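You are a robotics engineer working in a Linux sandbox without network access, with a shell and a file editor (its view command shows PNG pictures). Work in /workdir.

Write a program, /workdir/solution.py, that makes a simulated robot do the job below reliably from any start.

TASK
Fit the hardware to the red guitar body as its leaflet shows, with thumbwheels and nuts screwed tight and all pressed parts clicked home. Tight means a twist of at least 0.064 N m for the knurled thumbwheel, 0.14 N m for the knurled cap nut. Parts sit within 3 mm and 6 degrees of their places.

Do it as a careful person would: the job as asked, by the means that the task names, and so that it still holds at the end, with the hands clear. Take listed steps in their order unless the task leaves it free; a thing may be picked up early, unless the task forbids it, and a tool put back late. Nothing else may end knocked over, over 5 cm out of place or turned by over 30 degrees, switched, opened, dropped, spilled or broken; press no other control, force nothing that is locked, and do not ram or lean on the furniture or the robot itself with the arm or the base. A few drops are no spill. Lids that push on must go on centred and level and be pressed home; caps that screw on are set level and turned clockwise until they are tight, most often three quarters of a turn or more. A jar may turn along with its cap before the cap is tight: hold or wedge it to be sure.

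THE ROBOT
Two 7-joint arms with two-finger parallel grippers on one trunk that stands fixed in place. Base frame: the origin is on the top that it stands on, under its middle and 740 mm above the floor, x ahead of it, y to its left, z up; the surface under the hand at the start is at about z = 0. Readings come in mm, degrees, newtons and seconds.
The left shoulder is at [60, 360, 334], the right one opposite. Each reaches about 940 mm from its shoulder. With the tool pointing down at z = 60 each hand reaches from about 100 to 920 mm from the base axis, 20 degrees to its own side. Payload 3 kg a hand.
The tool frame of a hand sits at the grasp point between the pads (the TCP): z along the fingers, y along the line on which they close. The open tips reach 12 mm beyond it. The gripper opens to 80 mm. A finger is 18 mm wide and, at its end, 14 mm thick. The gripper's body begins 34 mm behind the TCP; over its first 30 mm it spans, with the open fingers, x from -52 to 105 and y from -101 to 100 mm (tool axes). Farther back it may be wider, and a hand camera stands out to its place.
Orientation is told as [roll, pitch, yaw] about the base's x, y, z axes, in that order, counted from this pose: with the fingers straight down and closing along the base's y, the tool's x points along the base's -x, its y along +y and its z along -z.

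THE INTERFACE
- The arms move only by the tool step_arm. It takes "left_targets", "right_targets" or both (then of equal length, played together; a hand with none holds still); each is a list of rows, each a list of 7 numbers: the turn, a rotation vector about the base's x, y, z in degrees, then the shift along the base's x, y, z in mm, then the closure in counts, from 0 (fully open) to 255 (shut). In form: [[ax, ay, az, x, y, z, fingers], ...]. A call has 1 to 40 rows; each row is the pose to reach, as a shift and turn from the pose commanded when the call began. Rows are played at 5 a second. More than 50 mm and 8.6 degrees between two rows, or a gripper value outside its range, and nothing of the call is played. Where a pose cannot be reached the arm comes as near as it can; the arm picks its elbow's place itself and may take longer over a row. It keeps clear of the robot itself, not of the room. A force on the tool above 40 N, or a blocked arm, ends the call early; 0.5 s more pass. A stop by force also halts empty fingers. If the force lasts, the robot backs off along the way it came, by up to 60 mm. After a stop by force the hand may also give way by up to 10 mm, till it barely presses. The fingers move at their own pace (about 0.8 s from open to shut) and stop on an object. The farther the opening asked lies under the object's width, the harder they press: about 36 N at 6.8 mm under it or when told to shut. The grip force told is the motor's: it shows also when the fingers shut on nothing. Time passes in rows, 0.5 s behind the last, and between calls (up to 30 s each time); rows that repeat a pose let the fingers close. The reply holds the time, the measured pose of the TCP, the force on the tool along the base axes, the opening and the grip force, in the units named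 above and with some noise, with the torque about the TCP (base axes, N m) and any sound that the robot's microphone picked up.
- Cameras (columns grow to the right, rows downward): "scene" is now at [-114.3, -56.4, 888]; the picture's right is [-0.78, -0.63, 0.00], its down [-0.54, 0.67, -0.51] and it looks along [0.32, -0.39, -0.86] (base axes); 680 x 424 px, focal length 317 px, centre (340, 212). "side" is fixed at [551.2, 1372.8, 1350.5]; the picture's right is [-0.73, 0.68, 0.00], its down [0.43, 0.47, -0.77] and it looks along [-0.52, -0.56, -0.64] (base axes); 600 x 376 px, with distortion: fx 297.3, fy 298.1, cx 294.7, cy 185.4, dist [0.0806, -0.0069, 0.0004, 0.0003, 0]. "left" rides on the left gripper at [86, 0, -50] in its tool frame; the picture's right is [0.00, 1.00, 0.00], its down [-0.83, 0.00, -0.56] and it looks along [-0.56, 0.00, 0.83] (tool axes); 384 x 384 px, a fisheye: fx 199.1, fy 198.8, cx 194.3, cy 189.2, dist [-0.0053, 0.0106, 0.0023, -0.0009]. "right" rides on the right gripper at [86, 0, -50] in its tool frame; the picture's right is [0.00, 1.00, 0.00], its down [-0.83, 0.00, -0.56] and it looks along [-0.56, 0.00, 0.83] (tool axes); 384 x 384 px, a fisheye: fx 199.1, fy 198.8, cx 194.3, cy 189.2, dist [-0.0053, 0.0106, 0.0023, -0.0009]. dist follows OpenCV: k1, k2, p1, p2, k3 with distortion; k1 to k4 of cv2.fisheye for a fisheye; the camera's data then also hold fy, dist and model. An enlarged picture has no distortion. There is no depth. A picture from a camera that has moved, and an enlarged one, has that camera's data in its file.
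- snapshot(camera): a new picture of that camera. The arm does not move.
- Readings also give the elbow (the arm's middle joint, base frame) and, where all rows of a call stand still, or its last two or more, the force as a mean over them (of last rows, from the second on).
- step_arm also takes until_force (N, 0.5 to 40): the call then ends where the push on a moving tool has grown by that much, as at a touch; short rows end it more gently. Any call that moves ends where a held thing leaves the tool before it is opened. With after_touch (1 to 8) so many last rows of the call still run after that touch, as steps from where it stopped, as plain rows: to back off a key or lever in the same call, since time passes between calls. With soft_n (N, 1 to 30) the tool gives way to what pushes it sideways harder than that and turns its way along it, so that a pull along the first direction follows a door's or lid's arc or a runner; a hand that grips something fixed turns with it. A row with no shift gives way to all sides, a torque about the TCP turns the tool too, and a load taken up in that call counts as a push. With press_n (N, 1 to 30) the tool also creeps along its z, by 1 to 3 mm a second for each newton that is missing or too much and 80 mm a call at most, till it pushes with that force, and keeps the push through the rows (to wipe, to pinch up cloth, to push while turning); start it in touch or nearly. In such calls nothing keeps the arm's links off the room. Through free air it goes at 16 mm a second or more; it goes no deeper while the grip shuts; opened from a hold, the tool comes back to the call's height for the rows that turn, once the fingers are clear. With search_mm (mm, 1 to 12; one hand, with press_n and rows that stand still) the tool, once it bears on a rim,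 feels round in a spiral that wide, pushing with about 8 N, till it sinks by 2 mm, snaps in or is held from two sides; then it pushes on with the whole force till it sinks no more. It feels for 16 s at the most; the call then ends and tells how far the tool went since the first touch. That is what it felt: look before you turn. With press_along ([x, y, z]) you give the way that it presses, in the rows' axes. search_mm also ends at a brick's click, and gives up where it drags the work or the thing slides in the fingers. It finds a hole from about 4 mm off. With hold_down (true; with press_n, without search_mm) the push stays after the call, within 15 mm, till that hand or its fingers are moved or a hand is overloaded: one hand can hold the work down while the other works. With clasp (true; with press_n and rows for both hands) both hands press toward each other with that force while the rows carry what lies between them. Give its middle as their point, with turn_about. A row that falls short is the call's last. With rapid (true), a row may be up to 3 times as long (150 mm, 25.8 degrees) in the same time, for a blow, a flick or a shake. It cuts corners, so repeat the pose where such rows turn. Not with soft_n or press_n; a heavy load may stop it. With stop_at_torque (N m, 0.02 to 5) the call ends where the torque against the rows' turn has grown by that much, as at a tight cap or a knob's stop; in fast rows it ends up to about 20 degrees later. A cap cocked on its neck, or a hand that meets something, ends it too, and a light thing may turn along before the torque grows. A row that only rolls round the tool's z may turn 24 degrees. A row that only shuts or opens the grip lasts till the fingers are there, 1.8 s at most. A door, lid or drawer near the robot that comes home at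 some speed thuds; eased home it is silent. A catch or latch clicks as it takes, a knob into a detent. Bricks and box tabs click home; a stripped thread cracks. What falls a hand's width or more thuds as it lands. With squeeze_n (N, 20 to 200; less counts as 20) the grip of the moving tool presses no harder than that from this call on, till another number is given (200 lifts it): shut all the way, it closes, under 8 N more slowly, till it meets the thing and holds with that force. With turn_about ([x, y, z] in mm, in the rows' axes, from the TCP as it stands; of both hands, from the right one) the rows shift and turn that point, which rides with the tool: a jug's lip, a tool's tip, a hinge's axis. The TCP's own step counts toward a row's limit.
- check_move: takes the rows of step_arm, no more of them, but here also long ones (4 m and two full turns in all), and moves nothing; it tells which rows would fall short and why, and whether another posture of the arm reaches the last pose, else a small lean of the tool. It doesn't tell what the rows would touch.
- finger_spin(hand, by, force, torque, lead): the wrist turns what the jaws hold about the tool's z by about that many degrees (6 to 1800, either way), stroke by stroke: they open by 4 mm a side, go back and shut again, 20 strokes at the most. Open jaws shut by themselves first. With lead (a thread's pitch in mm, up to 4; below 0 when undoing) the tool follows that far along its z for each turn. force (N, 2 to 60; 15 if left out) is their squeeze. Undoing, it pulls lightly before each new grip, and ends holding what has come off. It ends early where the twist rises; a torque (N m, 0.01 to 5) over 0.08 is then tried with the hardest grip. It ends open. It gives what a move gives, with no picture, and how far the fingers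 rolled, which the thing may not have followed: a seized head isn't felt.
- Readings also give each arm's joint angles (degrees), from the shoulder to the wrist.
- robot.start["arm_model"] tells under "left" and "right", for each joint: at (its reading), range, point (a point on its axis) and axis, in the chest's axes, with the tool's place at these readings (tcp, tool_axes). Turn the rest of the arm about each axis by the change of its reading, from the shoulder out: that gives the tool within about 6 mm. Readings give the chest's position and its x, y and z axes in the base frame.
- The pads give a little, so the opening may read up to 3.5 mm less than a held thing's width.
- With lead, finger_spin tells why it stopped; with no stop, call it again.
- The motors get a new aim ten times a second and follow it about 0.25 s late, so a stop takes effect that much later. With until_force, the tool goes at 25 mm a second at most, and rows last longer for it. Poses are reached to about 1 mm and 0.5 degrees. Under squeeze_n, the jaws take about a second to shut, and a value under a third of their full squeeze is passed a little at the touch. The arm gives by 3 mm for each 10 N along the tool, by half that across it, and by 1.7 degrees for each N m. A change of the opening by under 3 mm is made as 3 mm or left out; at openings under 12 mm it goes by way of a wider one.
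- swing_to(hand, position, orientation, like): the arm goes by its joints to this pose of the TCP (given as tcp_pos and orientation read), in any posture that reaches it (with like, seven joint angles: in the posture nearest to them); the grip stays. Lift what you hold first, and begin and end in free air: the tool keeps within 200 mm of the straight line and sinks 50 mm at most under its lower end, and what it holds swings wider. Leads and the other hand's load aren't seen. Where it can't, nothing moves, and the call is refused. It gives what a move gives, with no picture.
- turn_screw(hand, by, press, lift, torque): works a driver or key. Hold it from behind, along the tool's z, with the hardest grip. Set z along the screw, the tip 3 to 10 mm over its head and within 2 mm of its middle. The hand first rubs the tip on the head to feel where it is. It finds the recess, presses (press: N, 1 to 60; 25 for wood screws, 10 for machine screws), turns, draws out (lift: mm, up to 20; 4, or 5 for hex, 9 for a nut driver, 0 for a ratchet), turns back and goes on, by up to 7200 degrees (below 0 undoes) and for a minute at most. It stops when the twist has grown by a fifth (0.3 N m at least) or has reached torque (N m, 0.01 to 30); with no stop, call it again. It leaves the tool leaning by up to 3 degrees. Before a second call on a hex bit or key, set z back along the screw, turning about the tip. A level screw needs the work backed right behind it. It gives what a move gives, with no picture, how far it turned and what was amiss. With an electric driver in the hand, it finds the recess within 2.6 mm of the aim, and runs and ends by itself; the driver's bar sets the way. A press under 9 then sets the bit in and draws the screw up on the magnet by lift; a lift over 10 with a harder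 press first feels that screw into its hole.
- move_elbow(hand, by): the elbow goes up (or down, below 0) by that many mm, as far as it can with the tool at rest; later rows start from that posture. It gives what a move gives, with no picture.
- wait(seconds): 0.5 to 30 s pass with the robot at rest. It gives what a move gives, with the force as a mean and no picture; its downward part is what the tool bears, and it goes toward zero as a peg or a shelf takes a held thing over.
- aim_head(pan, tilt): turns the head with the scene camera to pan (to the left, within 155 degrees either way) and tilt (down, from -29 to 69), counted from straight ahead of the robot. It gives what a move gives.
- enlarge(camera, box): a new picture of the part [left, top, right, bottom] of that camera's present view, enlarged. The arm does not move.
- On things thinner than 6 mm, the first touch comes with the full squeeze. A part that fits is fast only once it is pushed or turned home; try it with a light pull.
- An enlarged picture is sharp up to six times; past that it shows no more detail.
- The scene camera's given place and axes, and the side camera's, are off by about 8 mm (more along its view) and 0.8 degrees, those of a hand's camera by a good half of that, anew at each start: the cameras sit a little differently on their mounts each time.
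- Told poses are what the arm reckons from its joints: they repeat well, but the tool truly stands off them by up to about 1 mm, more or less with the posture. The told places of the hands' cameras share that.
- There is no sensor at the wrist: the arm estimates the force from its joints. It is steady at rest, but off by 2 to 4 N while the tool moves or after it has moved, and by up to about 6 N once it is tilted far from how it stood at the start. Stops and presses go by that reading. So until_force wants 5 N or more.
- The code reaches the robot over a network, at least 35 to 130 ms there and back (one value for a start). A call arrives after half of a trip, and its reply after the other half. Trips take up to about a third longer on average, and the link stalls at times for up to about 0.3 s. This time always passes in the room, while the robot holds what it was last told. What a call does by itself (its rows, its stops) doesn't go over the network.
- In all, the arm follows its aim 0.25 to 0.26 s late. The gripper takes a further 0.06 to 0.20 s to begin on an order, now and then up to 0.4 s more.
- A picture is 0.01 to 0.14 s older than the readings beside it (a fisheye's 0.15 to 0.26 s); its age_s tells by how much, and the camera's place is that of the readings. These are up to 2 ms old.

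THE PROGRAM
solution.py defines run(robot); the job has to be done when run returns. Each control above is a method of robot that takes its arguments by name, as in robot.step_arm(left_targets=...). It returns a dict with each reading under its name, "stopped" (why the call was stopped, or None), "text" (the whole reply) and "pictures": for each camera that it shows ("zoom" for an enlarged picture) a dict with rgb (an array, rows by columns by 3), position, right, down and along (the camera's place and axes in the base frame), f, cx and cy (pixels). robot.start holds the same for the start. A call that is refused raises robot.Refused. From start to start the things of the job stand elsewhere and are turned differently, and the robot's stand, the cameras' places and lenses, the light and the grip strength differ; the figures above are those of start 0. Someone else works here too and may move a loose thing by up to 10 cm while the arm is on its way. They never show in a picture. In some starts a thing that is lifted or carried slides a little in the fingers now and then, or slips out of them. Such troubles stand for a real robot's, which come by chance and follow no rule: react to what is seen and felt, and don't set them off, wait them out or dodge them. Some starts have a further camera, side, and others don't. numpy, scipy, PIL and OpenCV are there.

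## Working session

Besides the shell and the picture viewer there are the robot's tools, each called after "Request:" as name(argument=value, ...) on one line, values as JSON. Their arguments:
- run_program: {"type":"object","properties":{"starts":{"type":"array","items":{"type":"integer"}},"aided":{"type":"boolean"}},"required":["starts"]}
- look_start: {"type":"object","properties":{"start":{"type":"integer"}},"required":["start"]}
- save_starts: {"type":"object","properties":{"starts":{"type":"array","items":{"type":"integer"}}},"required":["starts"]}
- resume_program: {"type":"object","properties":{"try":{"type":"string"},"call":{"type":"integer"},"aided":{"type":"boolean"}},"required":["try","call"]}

Start 0 reads:
clock: 0.0
left_tcp_pos: [480.6, -64.4, 362.5]
left_orientation: [0.1, 0.1, 0.0]
left_ft_force: [0.0, 0.0, 0.0]
left_wrist_torque: [0.0, 0.0, 0.0]
left_finger_gap: 80.0
left_grip_force: 0.1
left_joint angles: [5.0, 10.1, 43.1, 104.3, -7.4, 68.5, 50.3]
left_elbow: [168.9, 294.0, 635.1]
right_tcp_pos: [69.1, -779.3, 321.7]
right_orientation: [0.2, -0.1, 0.0]
right_ft_force: [0.0, 0.0, 0.0]
right_wrist_torque: [0.0, 0.0, 0.0]
right_finger_gap: 80.0
right_grip_force: 0.1
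right_joint angles: [-85.6, -21.4, -3.0, 142.8, -1.2, 58.9, -87.8]
right_elbow: [52.9, -322.0, 658.1]
chest position: [-0.0, -0.1, 334.1]
chest axes: [[1.0, 0.0004, 0.0], [-0.0004, 1.0, 0.0], [0.0, 0.0, 1.0]]
head pan, tilt: [-51.0, 59.6]
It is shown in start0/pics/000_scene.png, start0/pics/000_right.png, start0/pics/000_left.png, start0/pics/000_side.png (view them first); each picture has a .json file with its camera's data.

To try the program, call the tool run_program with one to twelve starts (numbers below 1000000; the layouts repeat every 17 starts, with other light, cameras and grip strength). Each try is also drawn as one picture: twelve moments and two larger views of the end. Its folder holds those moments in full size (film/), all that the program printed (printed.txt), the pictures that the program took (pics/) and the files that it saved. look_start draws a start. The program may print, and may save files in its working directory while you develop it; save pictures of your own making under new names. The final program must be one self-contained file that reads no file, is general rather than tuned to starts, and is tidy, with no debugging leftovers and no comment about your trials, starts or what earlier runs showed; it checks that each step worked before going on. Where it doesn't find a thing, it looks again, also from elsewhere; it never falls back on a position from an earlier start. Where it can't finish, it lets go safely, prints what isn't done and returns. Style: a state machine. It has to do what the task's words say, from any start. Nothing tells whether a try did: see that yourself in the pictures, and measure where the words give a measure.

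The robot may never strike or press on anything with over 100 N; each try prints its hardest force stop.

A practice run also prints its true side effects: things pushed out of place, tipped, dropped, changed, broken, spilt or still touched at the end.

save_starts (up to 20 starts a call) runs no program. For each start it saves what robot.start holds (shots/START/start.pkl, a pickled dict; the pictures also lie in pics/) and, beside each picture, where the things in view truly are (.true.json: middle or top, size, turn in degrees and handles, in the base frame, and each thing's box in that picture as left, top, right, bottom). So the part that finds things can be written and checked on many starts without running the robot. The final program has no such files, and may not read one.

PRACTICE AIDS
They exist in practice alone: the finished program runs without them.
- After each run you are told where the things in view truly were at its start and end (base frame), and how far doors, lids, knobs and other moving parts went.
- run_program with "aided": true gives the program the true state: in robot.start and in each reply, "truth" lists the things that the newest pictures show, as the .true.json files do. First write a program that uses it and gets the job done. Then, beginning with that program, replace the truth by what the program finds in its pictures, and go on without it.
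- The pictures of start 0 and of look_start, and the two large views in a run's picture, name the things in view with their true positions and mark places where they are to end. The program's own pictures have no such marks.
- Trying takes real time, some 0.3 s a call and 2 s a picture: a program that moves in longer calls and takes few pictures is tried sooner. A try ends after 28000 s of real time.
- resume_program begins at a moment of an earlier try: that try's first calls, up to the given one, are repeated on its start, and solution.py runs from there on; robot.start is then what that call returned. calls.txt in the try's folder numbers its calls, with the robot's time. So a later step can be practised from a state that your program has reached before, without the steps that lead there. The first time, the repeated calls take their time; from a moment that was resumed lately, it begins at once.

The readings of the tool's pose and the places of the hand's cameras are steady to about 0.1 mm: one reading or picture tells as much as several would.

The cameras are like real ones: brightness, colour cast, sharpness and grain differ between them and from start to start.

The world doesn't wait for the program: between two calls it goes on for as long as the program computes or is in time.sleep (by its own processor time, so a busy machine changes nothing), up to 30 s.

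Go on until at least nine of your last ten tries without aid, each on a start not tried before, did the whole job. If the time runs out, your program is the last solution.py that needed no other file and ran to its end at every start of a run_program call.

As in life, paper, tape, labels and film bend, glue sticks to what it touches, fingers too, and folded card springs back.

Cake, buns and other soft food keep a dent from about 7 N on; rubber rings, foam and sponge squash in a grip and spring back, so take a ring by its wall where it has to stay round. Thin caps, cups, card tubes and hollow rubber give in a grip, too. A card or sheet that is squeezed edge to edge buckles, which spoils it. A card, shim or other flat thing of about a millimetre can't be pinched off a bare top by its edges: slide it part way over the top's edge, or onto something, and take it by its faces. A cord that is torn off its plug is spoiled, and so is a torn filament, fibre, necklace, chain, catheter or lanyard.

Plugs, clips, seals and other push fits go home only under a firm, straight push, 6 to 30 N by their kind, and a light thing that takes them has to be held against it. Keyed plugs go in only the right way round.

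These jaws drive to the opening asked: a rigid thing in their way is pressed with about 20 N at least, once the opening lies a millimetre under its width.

```bash
cd /workdir; ls -laR . | head -50; cat start0/pics/*.json; nproc; python3 -c "import cv2, numpy, scipy; print(cv2.__version__, numpy.__version__, scipy.__version__)"
```

```text
.:
total 16
drwxr-xr-x  4 agent agent 4096 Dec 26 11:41 .
drwxr-xr-x 22 root  root  4096 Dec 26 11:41 ..
drwxr-xr-x  2 agent agent 4096 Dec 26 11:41 pics
drwxr-xr-x  3 agent agent 4096 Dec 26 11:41 start0

./pics:
total 8
drwxr-xr-x 2 agent agent 4096 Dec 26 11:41 .
drwxr-xr-x 4 agent agent 4096 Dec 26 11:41 ..

./start0:
total 12
drwxr-xr-x 3 agent agent 4096 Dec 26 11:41 .
drwxr-xr-x 4 agent agent 4096 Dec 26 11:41 ..
drwxr-xr-x 2 agent agent 4096 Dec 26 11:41 pics

./start0/pics:
total 1240
drwxr-xr-x 2 agent agent   4096 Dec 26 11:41 .
drwxr-xr-x 3 agent agent   4096 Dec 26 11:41 ..
-rw-r--r-- 1 agent agent    269 Jan  1  1970 000_left.json
-rw-r--r-- 1 agent agent 250107 Jan  1  1970 000_left.png
-rw-r--r-- 1 agent agent    269 Jan  1  1970 000_right.json
-rw-r--r-- 1 agent agent 214771 Jan  1  1970 000_right.png
-rw-r--r-- 1 agent agent    197 Jan  1  1970 000_scene.json
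-rw-r--r-- 1 agent agent 434325 Jan  1  1970 000_scene.png
-rw-r--r-- 1 agent agent    274 Jan  1  1970 000_side.json
-rw-r--r-- 1 agent agent 332194 Jan  1  1970 000_side.png
{"position": [393.7, -65.0, 413.7], "right": [0.0003, 1.0, 0.0003], "down": [0.8269, -0.0004, 0.5623], "along": [0.5623, 0.0001, -0.8269], "f": 199.1, "cx": 194.3, "cy": 189.2, "fy": 198.8, "dist": [-0.0053, 0.0106, 0.0023, -0.0009], "model": "fisheye", "age_s": 0.191}{"position": [-17.1, -779.8, 372.5], "right": [0.0003, 1.0, 0.0026], "down": [0.8257, -0.0018, 0.564], "along": [0.5641, 0.0019, -0.8257], "f": 199.1, "cx": 194.3, "cy": 189.2, "fy": 198.8, "dist": [-0.0053, 0.0106, 0.0023, -0.0009], "model": "fisheye", "age_s": 0.186}{"position": [-114.3, -56.4, 888.0], "right": [-0.7765, -0.6302, 0.0], "down": [-0.5433, 0.6695, -0.5066], "along": [0.3192, -0.3934, -0.8622], "f": 316.9, "cx": 340.0, "cy": 212.0, "age_s": 0.039}{"position": [551.2, 1372.8, 1350.5], "right": [-0.733, 0.6802, 0.0], "down": [0.4338, 0.4675, -0.7702], "along": [-0.5239, -0.5646, -0.6378], "f": 297.3, "cx": 294.7, "cy": 185.4, "fy": 298.1, "dist": [0.0806, -0.0069, 0.0004, 0.0003, 0], "model": "radial", "age_s": 0.077}2
4.12.0 2.3.5 1.16.1
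```

View /workdir/start0/pics/000_scene.png

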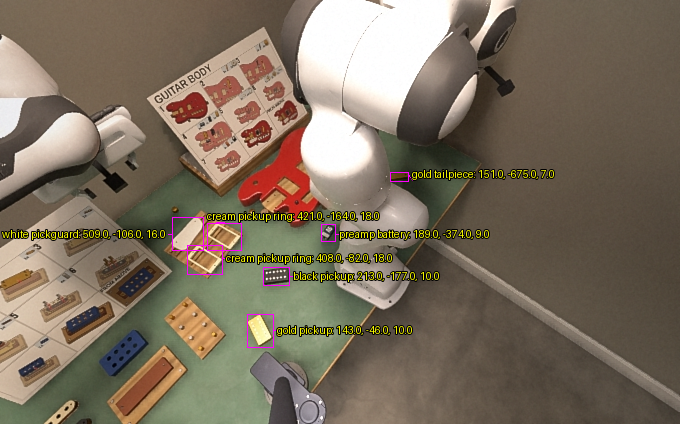

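View /workdir/start0/pics/000_right.png

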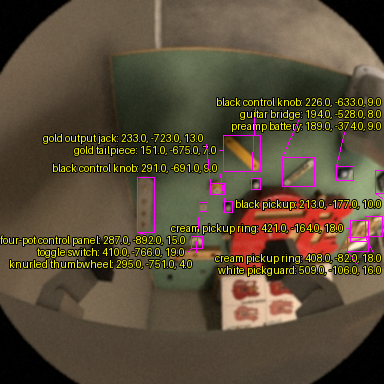

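View /workdir/start0/pics/000_left.png

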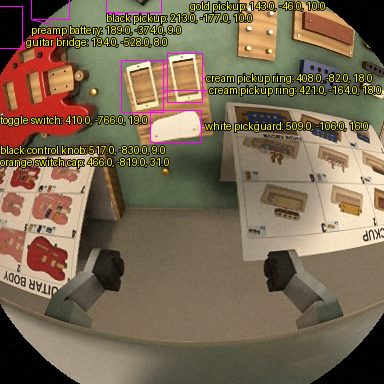

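View /workdir/start0/pics/000_side.png

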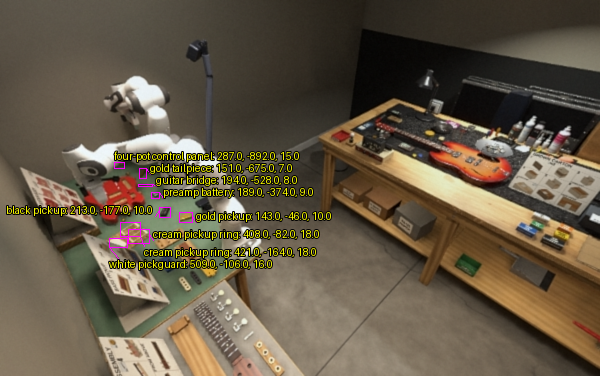

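Request:
save_starts(starts=[0,1,2,3,4,5,6,7,8,9,10,11,12,13,14,15,16])

```text
shots/0: start.pkl, pics/000_scene.true.json, pics/000_right.true.json, pics/000_left.true.json, pics/000_side.true.json
shots/1: start.pkl, pics/000_scene.true.json, pics/000_right.true.json, pics/000_left.true.json, pics/000_side.true.json
shots/2: start.pkl, pics/000_scene.true.json, pics/000_right.true.json, pics/000_left.true.json, pics/000_side.true.json
shots/3: start.pkl, pics/000_scene.true.json, pics/000_right.true.json, pics/000_left.true.json, pics/000_side.true.json
shots/4: start.pkl, pics/000_scene.true.json, pics/000_right.true.json, pics/000_left.true.json, pics/000_side.true.json
shots/5: start.pkl, pics/000_scene.true.json, pics/000_right.true.json, pics/000_left.true.json, pics/000_side.true.json
shots/6: start.pkl, pics/000_scene.true.json, pics/000_right.true.json, pics/000_left.true.json, pics/000_side.true.json
shots/7: start.pkl, pics/000_scene.true.json, pics/000_right.true.json, pics/000_left.true.json, pics/000_side.true.json
shots/8: start.pkl, pics/000_scene.true.json, pics/000_right.true.json, pics/000_left.true.json, pics/000_side.true.json
shots/9: start.pkl, pics/000_scene.true.json, pics/000_right.true.json, pics/000_left.true.json, pics/000_side.true.json
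shots/10: start.pkl, pics/000_scene.true.json, pics/000_right.true.json, pics/000_left.true.json, pics/000_side.true.json
shots/11: start.pkl, pics/000_scene.true.json, pics/000_right.true.json, pics/000_left.true.json, pics/000_side.true.json
shots/12: start.pkl, pics/000_scene.true.json, pics/000_right.true.json, pics/000_left.true.json, pics/000_side.true.json
shots/13: start.pkl, pics/000_scene.true.json, pics/000_right.true.json, pics/000_left.true.json, pics/000_side.true.json
shots/14: start.pkl, pics/000_scene.true.json, pics/000_right.true.json, pics/000_left.true.json, pics/000_side.true.json
shots/15: start.pkl, pics/000_scene.true.json, pics/000_right.true.json, pics/000_left.true.json, pics/000_side.true.json
shots/16: start.pkl, pics/000_scene.true.json, pics/000_right.true.json, pics/000_left.true.json, pics/000_side.true.json
```

Request:
look_start(start=1)

```text
clock: 0.0
left_tcp_pos: [555.6, -76.3, 360.7]
left_orientation: [0.0, 0.0, 0.0]
left_ft_force: [0.0, 0.0, 0.0]
left_wrist_torque: [0.0, 0.0, 0.0]
left_finger_gap: 80.1
left_grip_force: 0.1
left_joint angles: [38.9, 19.2, 2.9, 88.5, -1.0, 72.4, 42.0]
left_elbow: [199.1, 243.0, 604.9]
right_tcp_pos: [69.2, -779.7, 293.7]
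right_orientation: [0.0, 0.0, 0.0]
right_ft_force: [0.0, 0.0, 0.0]
right_wrist_torque: [0.0, 0.0, 0.0]
right_finger_gap: 80.1
right_grip_force: 0.0
right_joint angles: [-83.6, -19.5, -5.0, 145.4, -2.1, 54.1, -87.2]
right_elbow: [50.0, -332.9, 659.2]
chest position: [0.2, -0.1, 333.9]
chest axes: [[1.0, 0.0004, 0.0], [-0.0004, 1.0, 0.0], [0.0, 0.0, 1.0]]
head pan, tilt: [-37.7, 58.6]
pictures: runs/002_start1/pics/000_scene.png, runs/002_start1/pics/000_right.png, runs/002_start1/pics/000_left.png, runs/002_start1/pics/000_side.png
```

```bash
cd /workdir; ls -R shots/0; python3 -c "
import json
for c in ['scene','right','left','side']:
    print(c); 
    d=json.load(open(f'shots/0/pics/000_{c}.true.json'))
    for t in (d if isinstance(d,list) else d.items()): print(t)
import pickle
s=pickle.load(open('shots/0/start.pkl','rb'))
for k,v in s.items():
    if k=='pictures':
        for c,p in v.items(): print(c,{a:(b if a!='rgb' else b.shape) for a,b in p.items()})
    else: print(k,v)
"
```

```text
shots/0:
pics
start.pkl

shots/0/pics:
000_left.json
000_left.png
000_left.true.json
000_right.json
000_right.png
000_right.true.json
000_scene.json
000_scene.png
000_scene.true.json
000_side.json
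000_side.png
000_side.true.json
scene
('time_s', 0.0)
('things', [{'name': 'gold pickup', 'centre': [143.0, -46.0, 10.0], 'size': [38.0, 70.0, 20.0], 'yaw': 72.0, 'tilt': 0, 'foot_top_z': [0.0, 21.0], 'box': [247, 314, 273, 347]}, {'name': 'black pickup', 'centre': [213.0, -177.0, 10.0], 'size': [38.0, 70.0, 20.0], 'yaw': 136.0, 'tilt': 0, 'foot_top_z': [0.0, 21.0], 'box': [263, 267, 289, 285]}, {'name': 'preamp battery', 'centre': [189.0, -374.0, 9.0], 'size': [48.0, 26.0, 17.0], 'yaw': 98.0, 'tilt': 0, 'foot_top_z': [0.0, 17.0], 'box': [321, 224, 335, 241]}, {'name': 'guitar bridge', 'centre': [194.0, -528.0, 8.0], 'size': [15.0, 88.0, 15.0], 'yaw': 47.0, 'tilt': 0, 'foot_top_z': [0.0, 15.0]}, {'name': 'gold tailpiece', 'centre': [151.0, -675.0, 7.0], 'size': [19.0, 102.0, 13.0], 'yaw': 139.0, 'tilt': 0, 'foot_top_z': [0.0, 13.0], 'box': [390, 172, 408, 181]}, {'name': 'cream pickup ring', 'centre': [408.0, -82.0, 18.0], 'size': [48.0, 92.0, 7.0], 'yaw': -81.0, 'tilt': 0, 'foot_top_z': [14.0, 21.0], 'box': [187, 245, 222, 274]}, {'name': 'cream pickup ring', 'centre': [421.0, -164.0, 18.0], 'size': [48.0, 92.0, 7.0], 'yaw': -81.0, 'tilt': 0, 'foot_top_z': [14.0, 21.0], 'box': [207, 223, 241, 250]}, {'name': 'white pickguard', 'centre': [509.0, -106.0, 16.0], 'size': [108.0, 55.0, 3.0], 'yaw': -81.0, 'tilt': 0, 'foot_top_z': [14.0, 17.0], 'box': [172, 217, 203, 250]}, {'name': 'four-pot control panel', 'centre': [287.0, -892.0, 15.0], 'size': [170.0, 34.0, 30.0], 'yaw': 169.0, 'tilt': 0, 'foot_top_z': [0.0, 30.0]}, {'name': 'black control knob', 'centre': [226.0, -633.0, 9.0], 'size': [20.0, 20.0, 18.0], 'yaw': -38.0, 'tilt': 0, 'foot_top_z': [0.0, 18.0]}, {'name': 'black control knob', 'centre': [291.0, -691.0, 9.0], 'size': [20.0, 20.0, 18.0], 'yaw': 130.0, 'tilt': 0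, 'foot_top_z': [0.0, 18.0]}, {'name': 'black control knob', 'centre': [517.0, -830.0, 9.0], 'size': [20.0, 20.0, 18.0], 'yaw': -83.0, 'tilt': 0, 'foot_top_z': [0.0, 18.0]}, {'name': 'toggle switch', 'centre': [410.0, -766.0, 19.0], 'size': [32.0, 32.0, 37.0], 'yaw': -3.0, 'tilt': 0, 'foot_top_z': [0.0, 37.0]}, {'name': 'orange switch cap', 'centre': [466.0, -819.0, 31.0], 'size': [11.0, 11.0, 18.0], 'yaw': -91.0, 'tilt': 0, 'foot_top_z': [22.0, 40.0]}, {'name': 'gold output jack', 'centre': [233.0, -723.0, 13.0], 'size': [30.0, 30.0, 26.0], 'yaw': 173.0, 'tilt': 0, 'foot_top_z': [0.0, 26.0]}, {'name': 'knurled thumbwheel', 'centre': [295.0, -751.0, 4.0], 'size': [21.0, 21.0, 7.0], 'yaw': 135.0, 'tilt': 0, 'foot_top_z': [0.0, 7.0]}])
right
('time_s', 0.0)
('things', [{'name': 'gold pickup', 'centre': [143.0, -46.0, 10.0], 'size': [38.0, 70.0, 20.0], 'yaw': 72.0, 'tilt': 0, 'foot_top_z': [0.0, 21.0]}, {'name': 'black pickup', 'centre': [213.0, -177.0, 10.0], 'size': [38.0, 70.0, 20.0], 'yaw': 136.0, 'tilt': 0, 'foot_top_z': [0.0, 21.0], 'box': [375, 170, 389, 193]}, {'name': 'preamp battery', 'centre': [189.0, -374.0, 9.0], 'size': [48.0, 26.0, 17.0], 'yaw': 98.0, 'tilt': 0, 'foot_top_z': [0.0, 17.0], 'box': [336, 166, 353, 180]}, {'name': 'guitar bridge', 'centre': [194.0, -528.0, 8.0], 'size': [15.0, 88.0, 15.0], 'yaw': 47.0, 'tilt': 0, 'foot_top_z': [0.0, 15.0], 'box': [282, 157, 314, 186]}, {'name': 'gold tailpiece', 'centre': [151.0, -675.0, 7.0], 'size': [19.0, 102.0, 13.0], 'yaw': 139.0, 'tilt': 0, 'foot_top_z': [0.0, 13.0], 'box': [223, 135, 260, 171]}, {'name': 'cream pickup ring', 'centre': [408.0, -82.0, 18.0], 'size': [48.0, 92.0, 7.0], 'yaw': -81.0, 'tilt': 0, 'foot_top_z': [14.0, 21.0], 'box': [365, 216, 382, 236]}, {'name': 'cream pickup ring', 'centre': [421.0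, -164.0, 18.0], 'size': [48.0, 92.0, 7.0], 'yaw': -81.0, 'tilt': 0, 'foot_top_z': [14.0, 21.0], 'box': [350, 220, 368, 241]}, {'name': 'white pickguard', 'centre': [509.0, -106.0, 16.0], 'size': [108.0, 55.0, 3.0], 'yaw': -81.0, 'tilt': 0, 'foot_top_z': [14.0, 17.0], 'box': [347, 237, 368, 251]}, {'name': 'four-pot control panel', 'centre': [287.0, -892.0, 15.0], 'size': [170.0, 34.0, 30.0], 'yaw': 169.0, 'tilt': 0, 'foot_top_z': [0.0, 30.0], 'box': [137, 177, 154, 232]}, {'name': 'black control knob', 'centre': [226.0, -633.0, 9.0], 'size': [20.0, 20.0, 18.0], 'yaw': -38.0, 'tilt': 0, 'foot_top_z': [0.0, 18.0], 'box': [251, 178, 260, 189]}, {'name': 'black control knob', 'centre': [291.0, -691.0, 9.0], 'size': [20.0, 20.0, 18.0], 'yaw': 130.0, 'tilt': 0, 'foot_top_z': [0.0, 18.0], 'box': [224, 201, 232, 212]}, {'name': 'black control knob', 'centre': [517.0, -830.0, 9.0], 'size': [20.0, 20.0, 18.0], 'yaw': -83.0, 'tilt': 0, 'foot_top_z': [0.0, 18.0]}, {'name': 'toggle switch', 'centre': [410.0, -766.0, 19.0], 'size': [32.0, 32.0, 37.0], 'yaw': -3.0, 'tilt': 0, 'foot_top_z': [0.0, 37.0], 'box': [191, 236, 202, 248]}, {'name': 'orange switch cap', 'centre': [466.0, -819.0, 31.0], 'size': [11.0, 11.0, 18.0], 'yaw': -91.0, 'tilt': 0, 'foot_top_z': [22.0, 40.0]}, {'name': 'gold output jack', 'centre': [233.0, -723.0, 13.0], 'size': [30.0, 30.0, 26.0], 'yaw': 173.0, 'tilt': 0, 'foot_top_z': [0.0, 26.0], 'box': [210, 183, 224, 194]}, {'name': 'knurled thumbwheel', 'centre': [295.0, -751.0, 4.0], 'size': [21.0, 21.0, 7.0], 'yaw': 135.0, 'tilt': 0, 'foot_top_z': [0.0, 7.0], 'box': [199, 202, 207, 211]}])
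left
('time_s', 0.0)
('things', [{'name': 'gold pickup', 'centre': [143.0, -46.0, 10.0], 'size': [38.0, 70.0, 20.0], 'yaw': 72.0, 'tilt': 0, 'foot_top_z': [0.0, 21.0], 'box': [190, -39, 217, -26]}, {'name': 'black pickup', 'centre': [213.0, -177.0, 10.0], 'size': [38.0, 70.0, 20.0], 'yaw': 136.0, 'tilt': 0, 'foot_top_z': [0.0, 21.0], 'box': [106, -32, 161, 12]}, {'name': 'preamp battery', 'centre': [189.0, -374.0, 9.0], 'size': [48.0, 26.0, 17.0], 'yaw': 98.0, 'tilt': 0, 'foot_top_z': [0.0, 17.0], 'box': [31, -12, 69, 19]}, {'name': 'guitar bridge', 'centre': [194.0, -528.0, 8.0], 'size': [15.0, 88.0, 15.0], 'yaw': 47.0, 'tilt': 0, 'foot_top_z': [0.0, 15.0], 'box': [-5, 6, 22, 48]}, {'name': 'gold tailpiece', 'centre': [151.0, -675.0, 7.0], 'size': [19.0, 102.0, 13.0], 'yaw': 139.0, 'tilt': 0, 'foot_top_z': [0.0, 13.0]}, {'name': 'cream pickup ring', 'centre': [408.0, -82.0, 18.0], 'size': [48.0, 92.0, 7.0], 'yaw': -81.0, 'tilt': 0, 'foot_top_z': [14.0, 21.0], 'box': [167, 53, 202, 102]}, {'name': 'cream pickup ring', 'centre': [421.0, -164.0, 18.0], 'size': [48.0, 92.0, 7.0], 'yaw': -81.0, 'tilt': 0, 'foot_top_z': [14.0, 21.0], 'box': [121, 60, 163, 112]}, {'name': 'white pickguard', 'centre': [509.0, -106.0, 16.0], 'size': [108.0, 55.0, 3.0], 'yaw': -81.0, 'tilt': 0, 'foot_top_z': [14.0, 17.0], 'box': [150, 110, 201, 142]}, {'name': 'four-pot control panel', 'centre': [287.0, -892.0, 15.0], 'size': [170.0, 34.0, 30.0], 'yaw': 169.0, 'tilt': 0, 'foot_top_z': [0.0, 30.0]}, {'name': 'black control knob', 'centre': [226.0, -633.0, 9.0], 'size': [20.0, 20.0, 18.0], 'yaw': -38.0, 'tilt': 0, 'foot_top_z': [0.0, 18.0]}, {'name': 'black control knob', 'centre': [291.0, -691.0, 9.0], 'size': [20.0, 20.0, 18.0], 'yaw': 130.0, 'tilt': 0, 'foot_top_z': [0.0, 18.0]}, {'name': 'black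 control knob', 'centre': [517.0, -830.0, 9.0], 'size': [20.0, 20.0, 18.0], 'yaw': -83.0, 'tilt': 0, 'foot_top_z': [0.0, 18.0], 'box': [-26, 148, -19, 156]}, {'name': 'toggle switch', 'centre': [410.0, -766.0, 19.0], 'size': [32.0, 32.0, 37.0], 'yaw': -3.0, 'tilt': 0, 'foot_top_z': [0.0, 37.0], 'box': [-29, 114, -20, 128]}, {'name': 'orange switch cap', 'centre': [466.0, -819.0, 31.0], 'size': [11.0, 11.0, 18.0], 'yaw': -91.0, 'tilt': 0, 'foot_top_z': [22.0, 40.0], 'box': [-32, 138, -28, 143]}, {'name': 'gold output jack', 'centre': [233.0, -723.0, 13.0], 'size': [30.0, 30.0, 26.0], 'yaw': 173.0, 'tilt': 0, 'foot_top_z': [0.0, 26.0]}, {'name': 'knurled thumbwheel', 'centre': [295.0, -751.0, 4.0], 'size': [21.0, 21.0, 7.0], 'yaw': 135.0, 'tilt': 0, 'foot_top_z': [0.0, 7.0]}])
side
('time_s', 0.0)
('things', [{'name': 'gold pickup', 'centre': [143.0, -46.0, 10.0], 'size': [38.0, 70.0, 20.0], 'yaw': 72.0, 'tilt': 0, 'foot_top_z': [0.0, 21.0], 'box': [179, 212, 192, 222]}, {'name': 'black pickup', 'centre': [213.0, -177.0, 10.0], 'size': [38.0, 70.0, 20.0], 'yaw': 136.0, 'tilt': 0, 'foot_top_z': [0.0, 21.0], 'box': [159, 207, 170, 217]}, {'name': 'preamp battery', 'centre': [189.0, -374.0, 9.0], 'size': [48.0, 26.0, 17.0], 'yaw': 98.0, 'tilt': 0, 'foot_top_z': [0.0, 17.0], 'box': [151, 192, 159, 198]}, {'name': 'guitar bridge', 'centre': [194.0, -528.0, 8.0], 'size': [15.0, 88.0, 15.0], 'yaw': 47.0, 'tilt': 0, 'foot_top_z': [0.0, 15.0], 'box': [138, 184, 152, 186]}, {'name': 'gold tailpiece', 'centre': [151.0, -675.0, 7.0], 'size': [19.0, 102.0, 13.0], 'yaw': 139.0, 'tilt': 0, 'foot_top_z': [0.0, 13.0], 'box': [139, 168, 146, 178]}, {'name': 'cream pickup ring', 'centre': [408.0, -82.0, 18.0], 'size': [48.0, 92.0, 7.0], 'yaw': -81.0, 'tilt': 0, 'foot_top_z': [14.0, 21.0], 'box':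 [128, 229, 149, 243]}, {'name': 'cream pickup ring', 'centre': [421.0, -164.0, 18.0], 'size': [48.0, 92.0, 7.0], 'yaw': -81.0, 'tilt': 0, 'foot_top_z': [14.0, 21.0], 'box': [120, 222, 140, 236]}, {'name': 'white pickguard', 'centre': [509.0, -106.0, 16.0], 'size': [108.0, 55.0, 3.0], 'yaw': -81.0, 'tilt': 0, 'foot_top_z': [14.0, 17.0], 'box': [109, 238, 127, 247]}, {'name': 'four-pot control panel', 'centre': [287.0, -892.0, 15.0], 'size': [170.0, 34.0, 30.0], 'yaw': 169.0, 'tilt': 0, 'foot_top_z': [0.0, 30.0], 'box': [114, 162, 124, 168]}, {'name': 'black control knob', 'centre': [226.0, -633.0, 9.0], 'size': [20.0, 20.0, 18.0], 'yaw': -38.0, 'tilt': 0, 'foot_top_z': [0.0, 18.0]}, {'name': 'black control knob', 'centre': [291.0, -691.0, 9.0], 'size': [20.0, 20.0, 18.0], 'yaw': 130.0, 'tilt': 0, 'foot_top_z': [0.0, 18.0]}, {'name': 'black control knob', 'centre': [517.0, -830.0, 9.0], 'size': [20.0, 20.0, 18.0], 'yaw': -83.0, 'tilt': 0, 'foot_top_z': [0.0, 18.0]}, {'name': 'toggle switch', 'centre': [410.0, -766.0, 19.0], 'size': [32.0, 32.0, 37.0], 'yaw': -3.0, 'tilt': 0, 'foot_top_z': [0.0, 37.0]}, {'name': 'orange switch cap', 'centre': [466.0, -819.0, 31.0], 'size': [11.0, 11.0, 18.0], 'yaw': -91.0, 'tilt': 0, 'foot_top_z': [22.0, 40.0]}, {'name': 'gold output jack', 'centre': [233.0, -723.0, 13.0], 'size': [30.0, 30.0, 26.0], 'yaw': 173.0, 'tilt': 0, 'foot_top_z': [0.0, 26.0]}, {'name': 'knurled thumbwheel', 'centre': [295.0, -751.0, 4.0], 'size': [21.0, 21.0, 7.0], 'yaw': 135.0, 'tilt': 0, 'foot_top_z': [0.0, 7.0]}])
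stopped None
text clock: 0.0
left_tcp_pos: [480.6, -64.4, 362.5]
left_orientation: [0.1, 0.1, 0.0]
left_ft_force: [0.0, 0.0, 0.0]
left_wrist_torque: [0.0, 0.0, 0.0]
left_finger_gap: 80.0
left_grip_force: 0.1
left_joint angles: [5.0, 10.1, 43.1, 104.3, -7.4, 68.5, 50.3]
left_elbow: [168.9, 294.0, 635.1]
right_tcp_pos: [69.1, -779.3, 321.7]
right_orientation: [0.2, -0.1, 0.0]
right_ft_force: [0.0, 0.0, 0.0]
right_wrist_torque: [0.0, 0.0, 0.0]
right_finger_gap: 80.0
right_grip_force: 0.1
right_joint angles: [-85.6, -21.4, -3.0, 142.8, -1.2, 58.9, -87.8]
right_elbow: [52.9, -322.0, 658.1]
chest position: [-0.0, -0.1, 334.1]
chest axes: [[1.0, 0.0004, 0.0], [-0.0004, 1.0, 0.0], [0.0, 0.0, 1.0]]
head pan, tilt: [-51.0, 59.6]
clock 0.0
left_tcp_pos [480.6, -64.4, 362.5]
left_orientation [0.1, 0.1, 0.0]
left_ft_force [0.0, 0.0, 0.0]
left_wrist_torque [0.0, 0.0, 0.0]
left_finger_gap 80.0
left_grip_force 0.1
left_joint angles [5.0, 10.1, 43.1, 104.3, -7.4, 68.5, 50.3]
left_elbow [168.9, 294.0, 635.1]
right_tcp_pos [69.1, -779.3, 321.7]
right_orientation [0.2, -0.1, 0.0]
right_ft_force [0.0, 0.0, 0.0]
right_wrist_torque [0.0, 0.0, 0.0]
right_finger_gap 80.0
right_grip_force 0.1
right_joint angles [-85.6, -21.4, -3.0, 142.8, -1.2, 58.9, -87.8]
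right_elbow [52.9, -322.0, 658.1]
chest position [-0.0, -0.1, 334.1]
chest axes [[1.0, 0.0004, 0.0], [-0.0004, 1.0, 0.0], [0.0, 0.0, 1.0]]
head pan, tilt [-51.0, 59.6]
scene {'position': array([-114.3,  -56.4,  888. ]), 'right': array([-0.7765, -0.6302,  0.    ]), 'down': array([-0.5433,  0.6695, -0.5066]), 'along': array([ 0.3192, -0.3934, -0.8622]), 'f': 316.9, 'cx': 340.0, 'cy': 212.0, 'age_s': 0.039, 'rgb': (424, 680, 3)}
right {'position': array([ -17.1, -779.8,  372.5]), 'right': array([3.0e-04, 1.0e+00, 2.6e-03]), 'down': array([ 0.8257, -0.0018,  0.564 ]), 'along': array([ 0.5641,  0.0019, -0.8257]), 'f': 199.1, 'cx': 194.3, 'cy': 189.2, 'fy': 198.8, 'dist': array([-0.0053,  0.0106,  0.0023, -0.0009]), 'model': 'fisheye', 'age_s': 0.186, 'rgb': (384, 384, 3)}
left {'position': array([393.7, -65. , 413.7]), 'right': array([3.e-04, 1.e+00, 3.e-04]), 'down': array([ 8.269e-01, -4.000e-04,  5.623e-01]), 'along': array([ 5.623e-01,  1.000e-04, -8.269e-01]), 'f': 199.1, 'cx': 194.3, 'cy': 189.2, 'fy': 198.8, 'dist': array([-0.0053,  0.0106,  0.0023, -0.0009]), 'model': 'fisheye', 'age_s': 0.191, 'rgb': (384, 384, 3)}
side {'position': array([ 551.2, 1372.8, 1350.5]), 'right': array([-0.733 ,  0.6802,  0.    ]), 'down': array([ 0.4338,  0.4675, -0.7702]), 'along': array([-0.5239, -0.5646, -0.6378]), 'f': 297.3, 'cx': 294.7, 'cy': 185.4, 'fy': 298.1, 'dist': array([ 0.0806, -0.0069,  0.0004,  0.0003,  0.    ]), 'model': 'radial', 'age_s': 0.077, 'rgb': (376, 600, 3)}
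arm_model {'left': {'at': [4.96, 10.05, 43.08, 104.34, -7.36, 68.52, 50.28], 'range': [[-164.0, 164.0], [-99.0, 99.0], [-164.0, 164.0], [6.0, 174.0], [-164.0, 164.0], [-33.0, 179.0], [-209.0, 119.0]], 'point': [[60.0, 360.0, 0.0], [60.0, 360.0, 0.0], [114.9, 355.2, 311.2], [169.2, 294.0, 300.7], [424.6, 2.7, 235.7], [424.6, 2.7, 235.7], [480.7, -64.9, 128.6]], 'axis': [[0.0, 0.0, -1.0], [0.0864, 0.9963, 0.0], [-0.1739, 0.0151, -0.9847], [0.7331, 0.6696, -0.1192], [-0.5939, 0.7157, 0.3674], [0.7695, 0.6386, -0.0001], [0.0009, -0.001, 1.0]], 'slides': [False, False, False, False, False, False, False], 'tcp': [480.6, -64.8, 28.6], 'tool_axes': [[-1.0, 0.0006, 0.0009], [0.0006, 1.0, 0.001], [-0.0009, 0.001, -1.0]]}, 'right': {'at': [-85.63, -21.44, -3.03, 142.76, -1.2, 58.85, -87.79], 'range': [[-164.0, 164.0], [-99.0, 99.0], [-164.0, 164.0], [6.0, 174.0], [-164.0, 164.0], [-33.0, 179.0], [-209.0, 119.0]], 'point': [[60.0, -360.0, 0.0], [60.0, -360.0, 0.0], [51.2, -244.9, 294.2], [52.7, -321.6, 324.3], [65.2, -692.3, 195.0], [65.2, -692.3, 195.0], [68.7, -779.9, 87.7]], 'axis': [[0.0, 0.0, 1.0], [0.9971, 0.0762, 0.0], [-0.0279, 0.3644, 0.9308], [0.9994, 0.027, 0.0193], [0.0332, -0.8534, -0.5201], [0.9993, 0.038, 0.0014], [0.0013, 0.0035, -1.0]], 'slides': [False, False, False, False, False, False, False], 'tcp': [68.8, -779.5, -12.3], 'tool_axes': [[-1.0, 0.0005, -0.0012], [0.0005, 1.0, 0.0035], [0.0013, 0.0035, -1.0]]}}
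```

View /workdir/runs/002_start1/pics/000_scene.png

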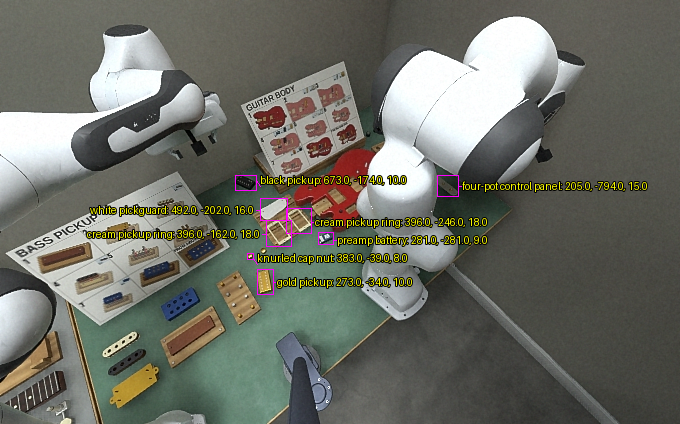

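```bash
cd /workdir; python3 -c "
import json,cv2,numpy as np
for g in range(3):
    ims=[cv2.imread(f'shots/{s}/pics/000_scene.png') for s in range(g*6,min(17,g*6+6))]
    while len(ims)<6: ims.append(np.zeros_like(ims[0]))
    cv2.imwrite(f'pics/m{g}.png',np.vstack([np.hstack(ims[i:i+2]) for i in (0,2,4)]))
import pickle
for s in range(17):
    d=json.load(open(f'shots/{s}/pics/000_scene.true.json'))
    st=pickle.load(open(f'shots/{s}/start.pkl','rb'))
    print(s, st['left_tcp_pos'], st['right_tcp_pos'], st['head pan, tilt'], st['chest position'], list(st['pictures']))
    print('   ', '; '.join('%s %d,%d,%d y%d'%(t['name'],*t['centre'],t['yaw']) for t in d['things']))
"
cat > solution.py <<'E'
def run(robot):
    r=robot.enlarge(camera='scene',box=[140,20,320,190]); print(r['text'])
    r=robot.enlarge(camera='scene',box=[140,60,230,150])
    r=robot.enlarge(camera='scene',box=[200,25,300,125])
    r=robot.enlarge(camera='scene',box=[180,100,280,190])
    r=robot.enlarge(camera='scene',box=[230,70,320,160])
    print(dir(robot))
E
```

```text
0 [480.6, -64.4, 362.5] [69.1, -779.3, 321.7] [-51.0, 59.6] [-0.0, -0.1, 334.1] ['scene', 'right', 'left', 'side']
    gold pickup 143,-46,10 y72; black pickup 213,-177,10 y136; preamp battery 189,-374,9 y98; guitar bridge 194,-528,8 y47; gold tailpiece 151,-675,7 y139; cream pickup ring 408,-82,18 y-81; cream pickup ring 421,-164,18 y-81; white pickguard 509,-106,16 y-81; four-pot control panel 287,-892,15 y169; black control knob 226,-633,9 y-38; black control knob 291,-691,9 y130; black control knob 517,-830,9 y-83; toggle switch 410,-766,19 y-3; orange switch cap 466,-819,31 y-91; gold output jack 233,-723,13 y173; knurled thumbwheel 295,-751,4 y135
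1 [555.6, -76.3, 360.7] [69.2, -779.7, 293.7] [-37.7, 58.6] [0.2, -0.1, 333.9] ['scene', 'right', 'left', 'side']
    gold pickup 273,-34,10 y69; black pickup 673,-174,10 y-65; preamp battery 281,-281,9 y80; guitar bridge 184,-698,8 y25; gold tailpiece 159,-587,7 y-161; cream pickup ring 396,-162,18 y-90; cream pickup ring 396,-246,18 y-90; white pickguard 492,-202,16 y-90; four-pot control panel 205,-794,15 y-179; black control knob 588,-792,9 y40; black control knob 586,-746,9 y-173; black control knob 295,-696,9 y13; black control knob 457,-881,9 y-78; toggle switch 384,-730,26 y162; gold output jack 662,-736,13 y-30; knurled cap nut 383,-39,8 y90
2 [555.7, -68.4, 294.5] [357.7, -470.6, 267.7] [-13.7, 63.2] [-0.2, -0.0, 333.9] ['scene', 'right', 'left', 'side']
    gold pickup 203,67,10 y9; black pickup 144,-94,10 y173; preamp battery 132,50,9 y-137; guitar bridge 115,-474,8 y150; gold tailpiece 304,-390,7 y97; cream pickup ring 387,212,18 y-88; cream pickup ring 389,128,18 y-88; white pickguard 484,175,16 y-88; four-pot control panel 321,-540,15 y-178; black control knob 221,-304,9 y152; black control knob 565,-516,9 y-4; black control knob 505,-306,9 y44; black control knob 556,-463,9 y38; toggle switch 115,-248,19 y-108; orange switch cap 492,-489,31 y-77; gold output jack 256,-444,13 y-15Traceback (most recent call last):
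  File "<string>", line 11, in <module>
    print(s, st['left_tcp_pos'], st['right_tcp_pos'], st['head pan, tilt'], st['chest position'], list(st['pictures']))
                                                      ~~^^^^^^^^^^^^^^^^^^
KeyError: 'head pan, tilt'
```

Request:
run_program(starts=[0])

```text
start 0: the program ran to its end; ended at 1 s after 5 calls; force stops 0; side effects: none; picture: runs/003_start0/film.png
truly, at the start (base frame, mm): gold pickup middle [143.0, -46.0, 10.0], turned 72.0 degrees; black pickup middle [213.0, -177.0, 10.0], turned 136.0 degrees; preamp battery middle [189.0, -374.0, 9.0], turned 98.0 degrees; guitar bridge middle [194.0, -528.0, 8.0], turned 47.0 degrees; gold tailpiece middle [151.0, -675.0, 7.0], turned 139.0 degrees; cream pickup ring middle [408.0, -82.0, 18.0], turned -81.0 degrees; cream pickup ring middle [421.0, -164.0, 18.0], turned -81.0 degrees; white pickguard middle [509.0, -106.0, 16.0], turned -81.0 degrees; four-pot control panel middle [287.0, -892.0, 15.0], turned 169.0 degrees; black control knob middle [226.0, -633.0, 9.0], turned -38.0 degrees; black control knob middle [291.0, -691.0, 9.0], turned 130.0 degrees; black control knob middle [517.0, -830.0, 9.0], turned -83.0 degrees; toggle switch middle [410.0, -766.0, 19.0], turned -3.0 degrees; orange switch cap middle [466.0, -819.0, 31.0], turned -91.0 degrees; gold output jack middle [233.0, -723.0, 13.0], turned 173.0 degrees; knurled thumbwheel middle [295.0, -751.0, 4.0], turned 135.0 degrees
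truly, at the end (base frame, mm): gold pickup middle [143.0, -46.0, 10.0], turned 72.0 degrees; black pickup middle [213.0, -177.0, 10.0], turned 136.0 degrees; preamp battery middle [189.0, -374.0, 9.0], turned 98.0 degrees; guitar bridge middle [194.0, -528.0, 8.0], turned 47.0 degrees; gold tailpiece middle [151.0, -675.0, 7.0], turned 139.0 degrees; cream pickup ring middle [408.0, -82.0, 18.0], turned -81.0 degrees; cream pickup ring middle [421.0, -164.0, 18.0], turned -81.0 degrees; white pickguard middle [509.0, -106.0, 16.0], turned -81.0 degrees; four-pot control panel middle [287.0, -892.0, 15.0], turned 169.0 degrees; black control knob middle [226.0, -633.0, 9.0], turned -38.0 degrees; black control knob middle [291.0, -691.0, 9.0], turned 130.0 degrees; black control knob middle [517.0, -830.0, 9.0], turned -83.0 degrees; toggle switch middle [410.0, -766.0, 19.0], turned -3.0 degrees; orange switch cap middle [466.0, -819.0, 31.0], turned -91.0 degrees; gold output jack middle [233.0, -723.0, 13.0], turned 173.0 degrees; knurled thumbwheel middle [295.0, -751.0, 4.0], turned 135.0 degrees
2.49 times; it has an f, cx and cy of its own
['Refused', '__class__', '__delattr__', '__dict__', '__dir__', '__doc__', '__eq__', '__firstlineno__', '__format__', '__ge__', '__getattr__', '__getattribute__', '__getstate__', '__gt__', '__hash__', '__init__', '__init_subclass__', '__le__', '__lt__', '__module__', '__ne__', '__new__', '__reduce__', '__reduce_ex__', '__repr__', '__setattr__', '__sizeof__', '__static_attributes__', '__str__', '__subclasshook__', '__weakref__', '_answer', '_n', 'start']
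```

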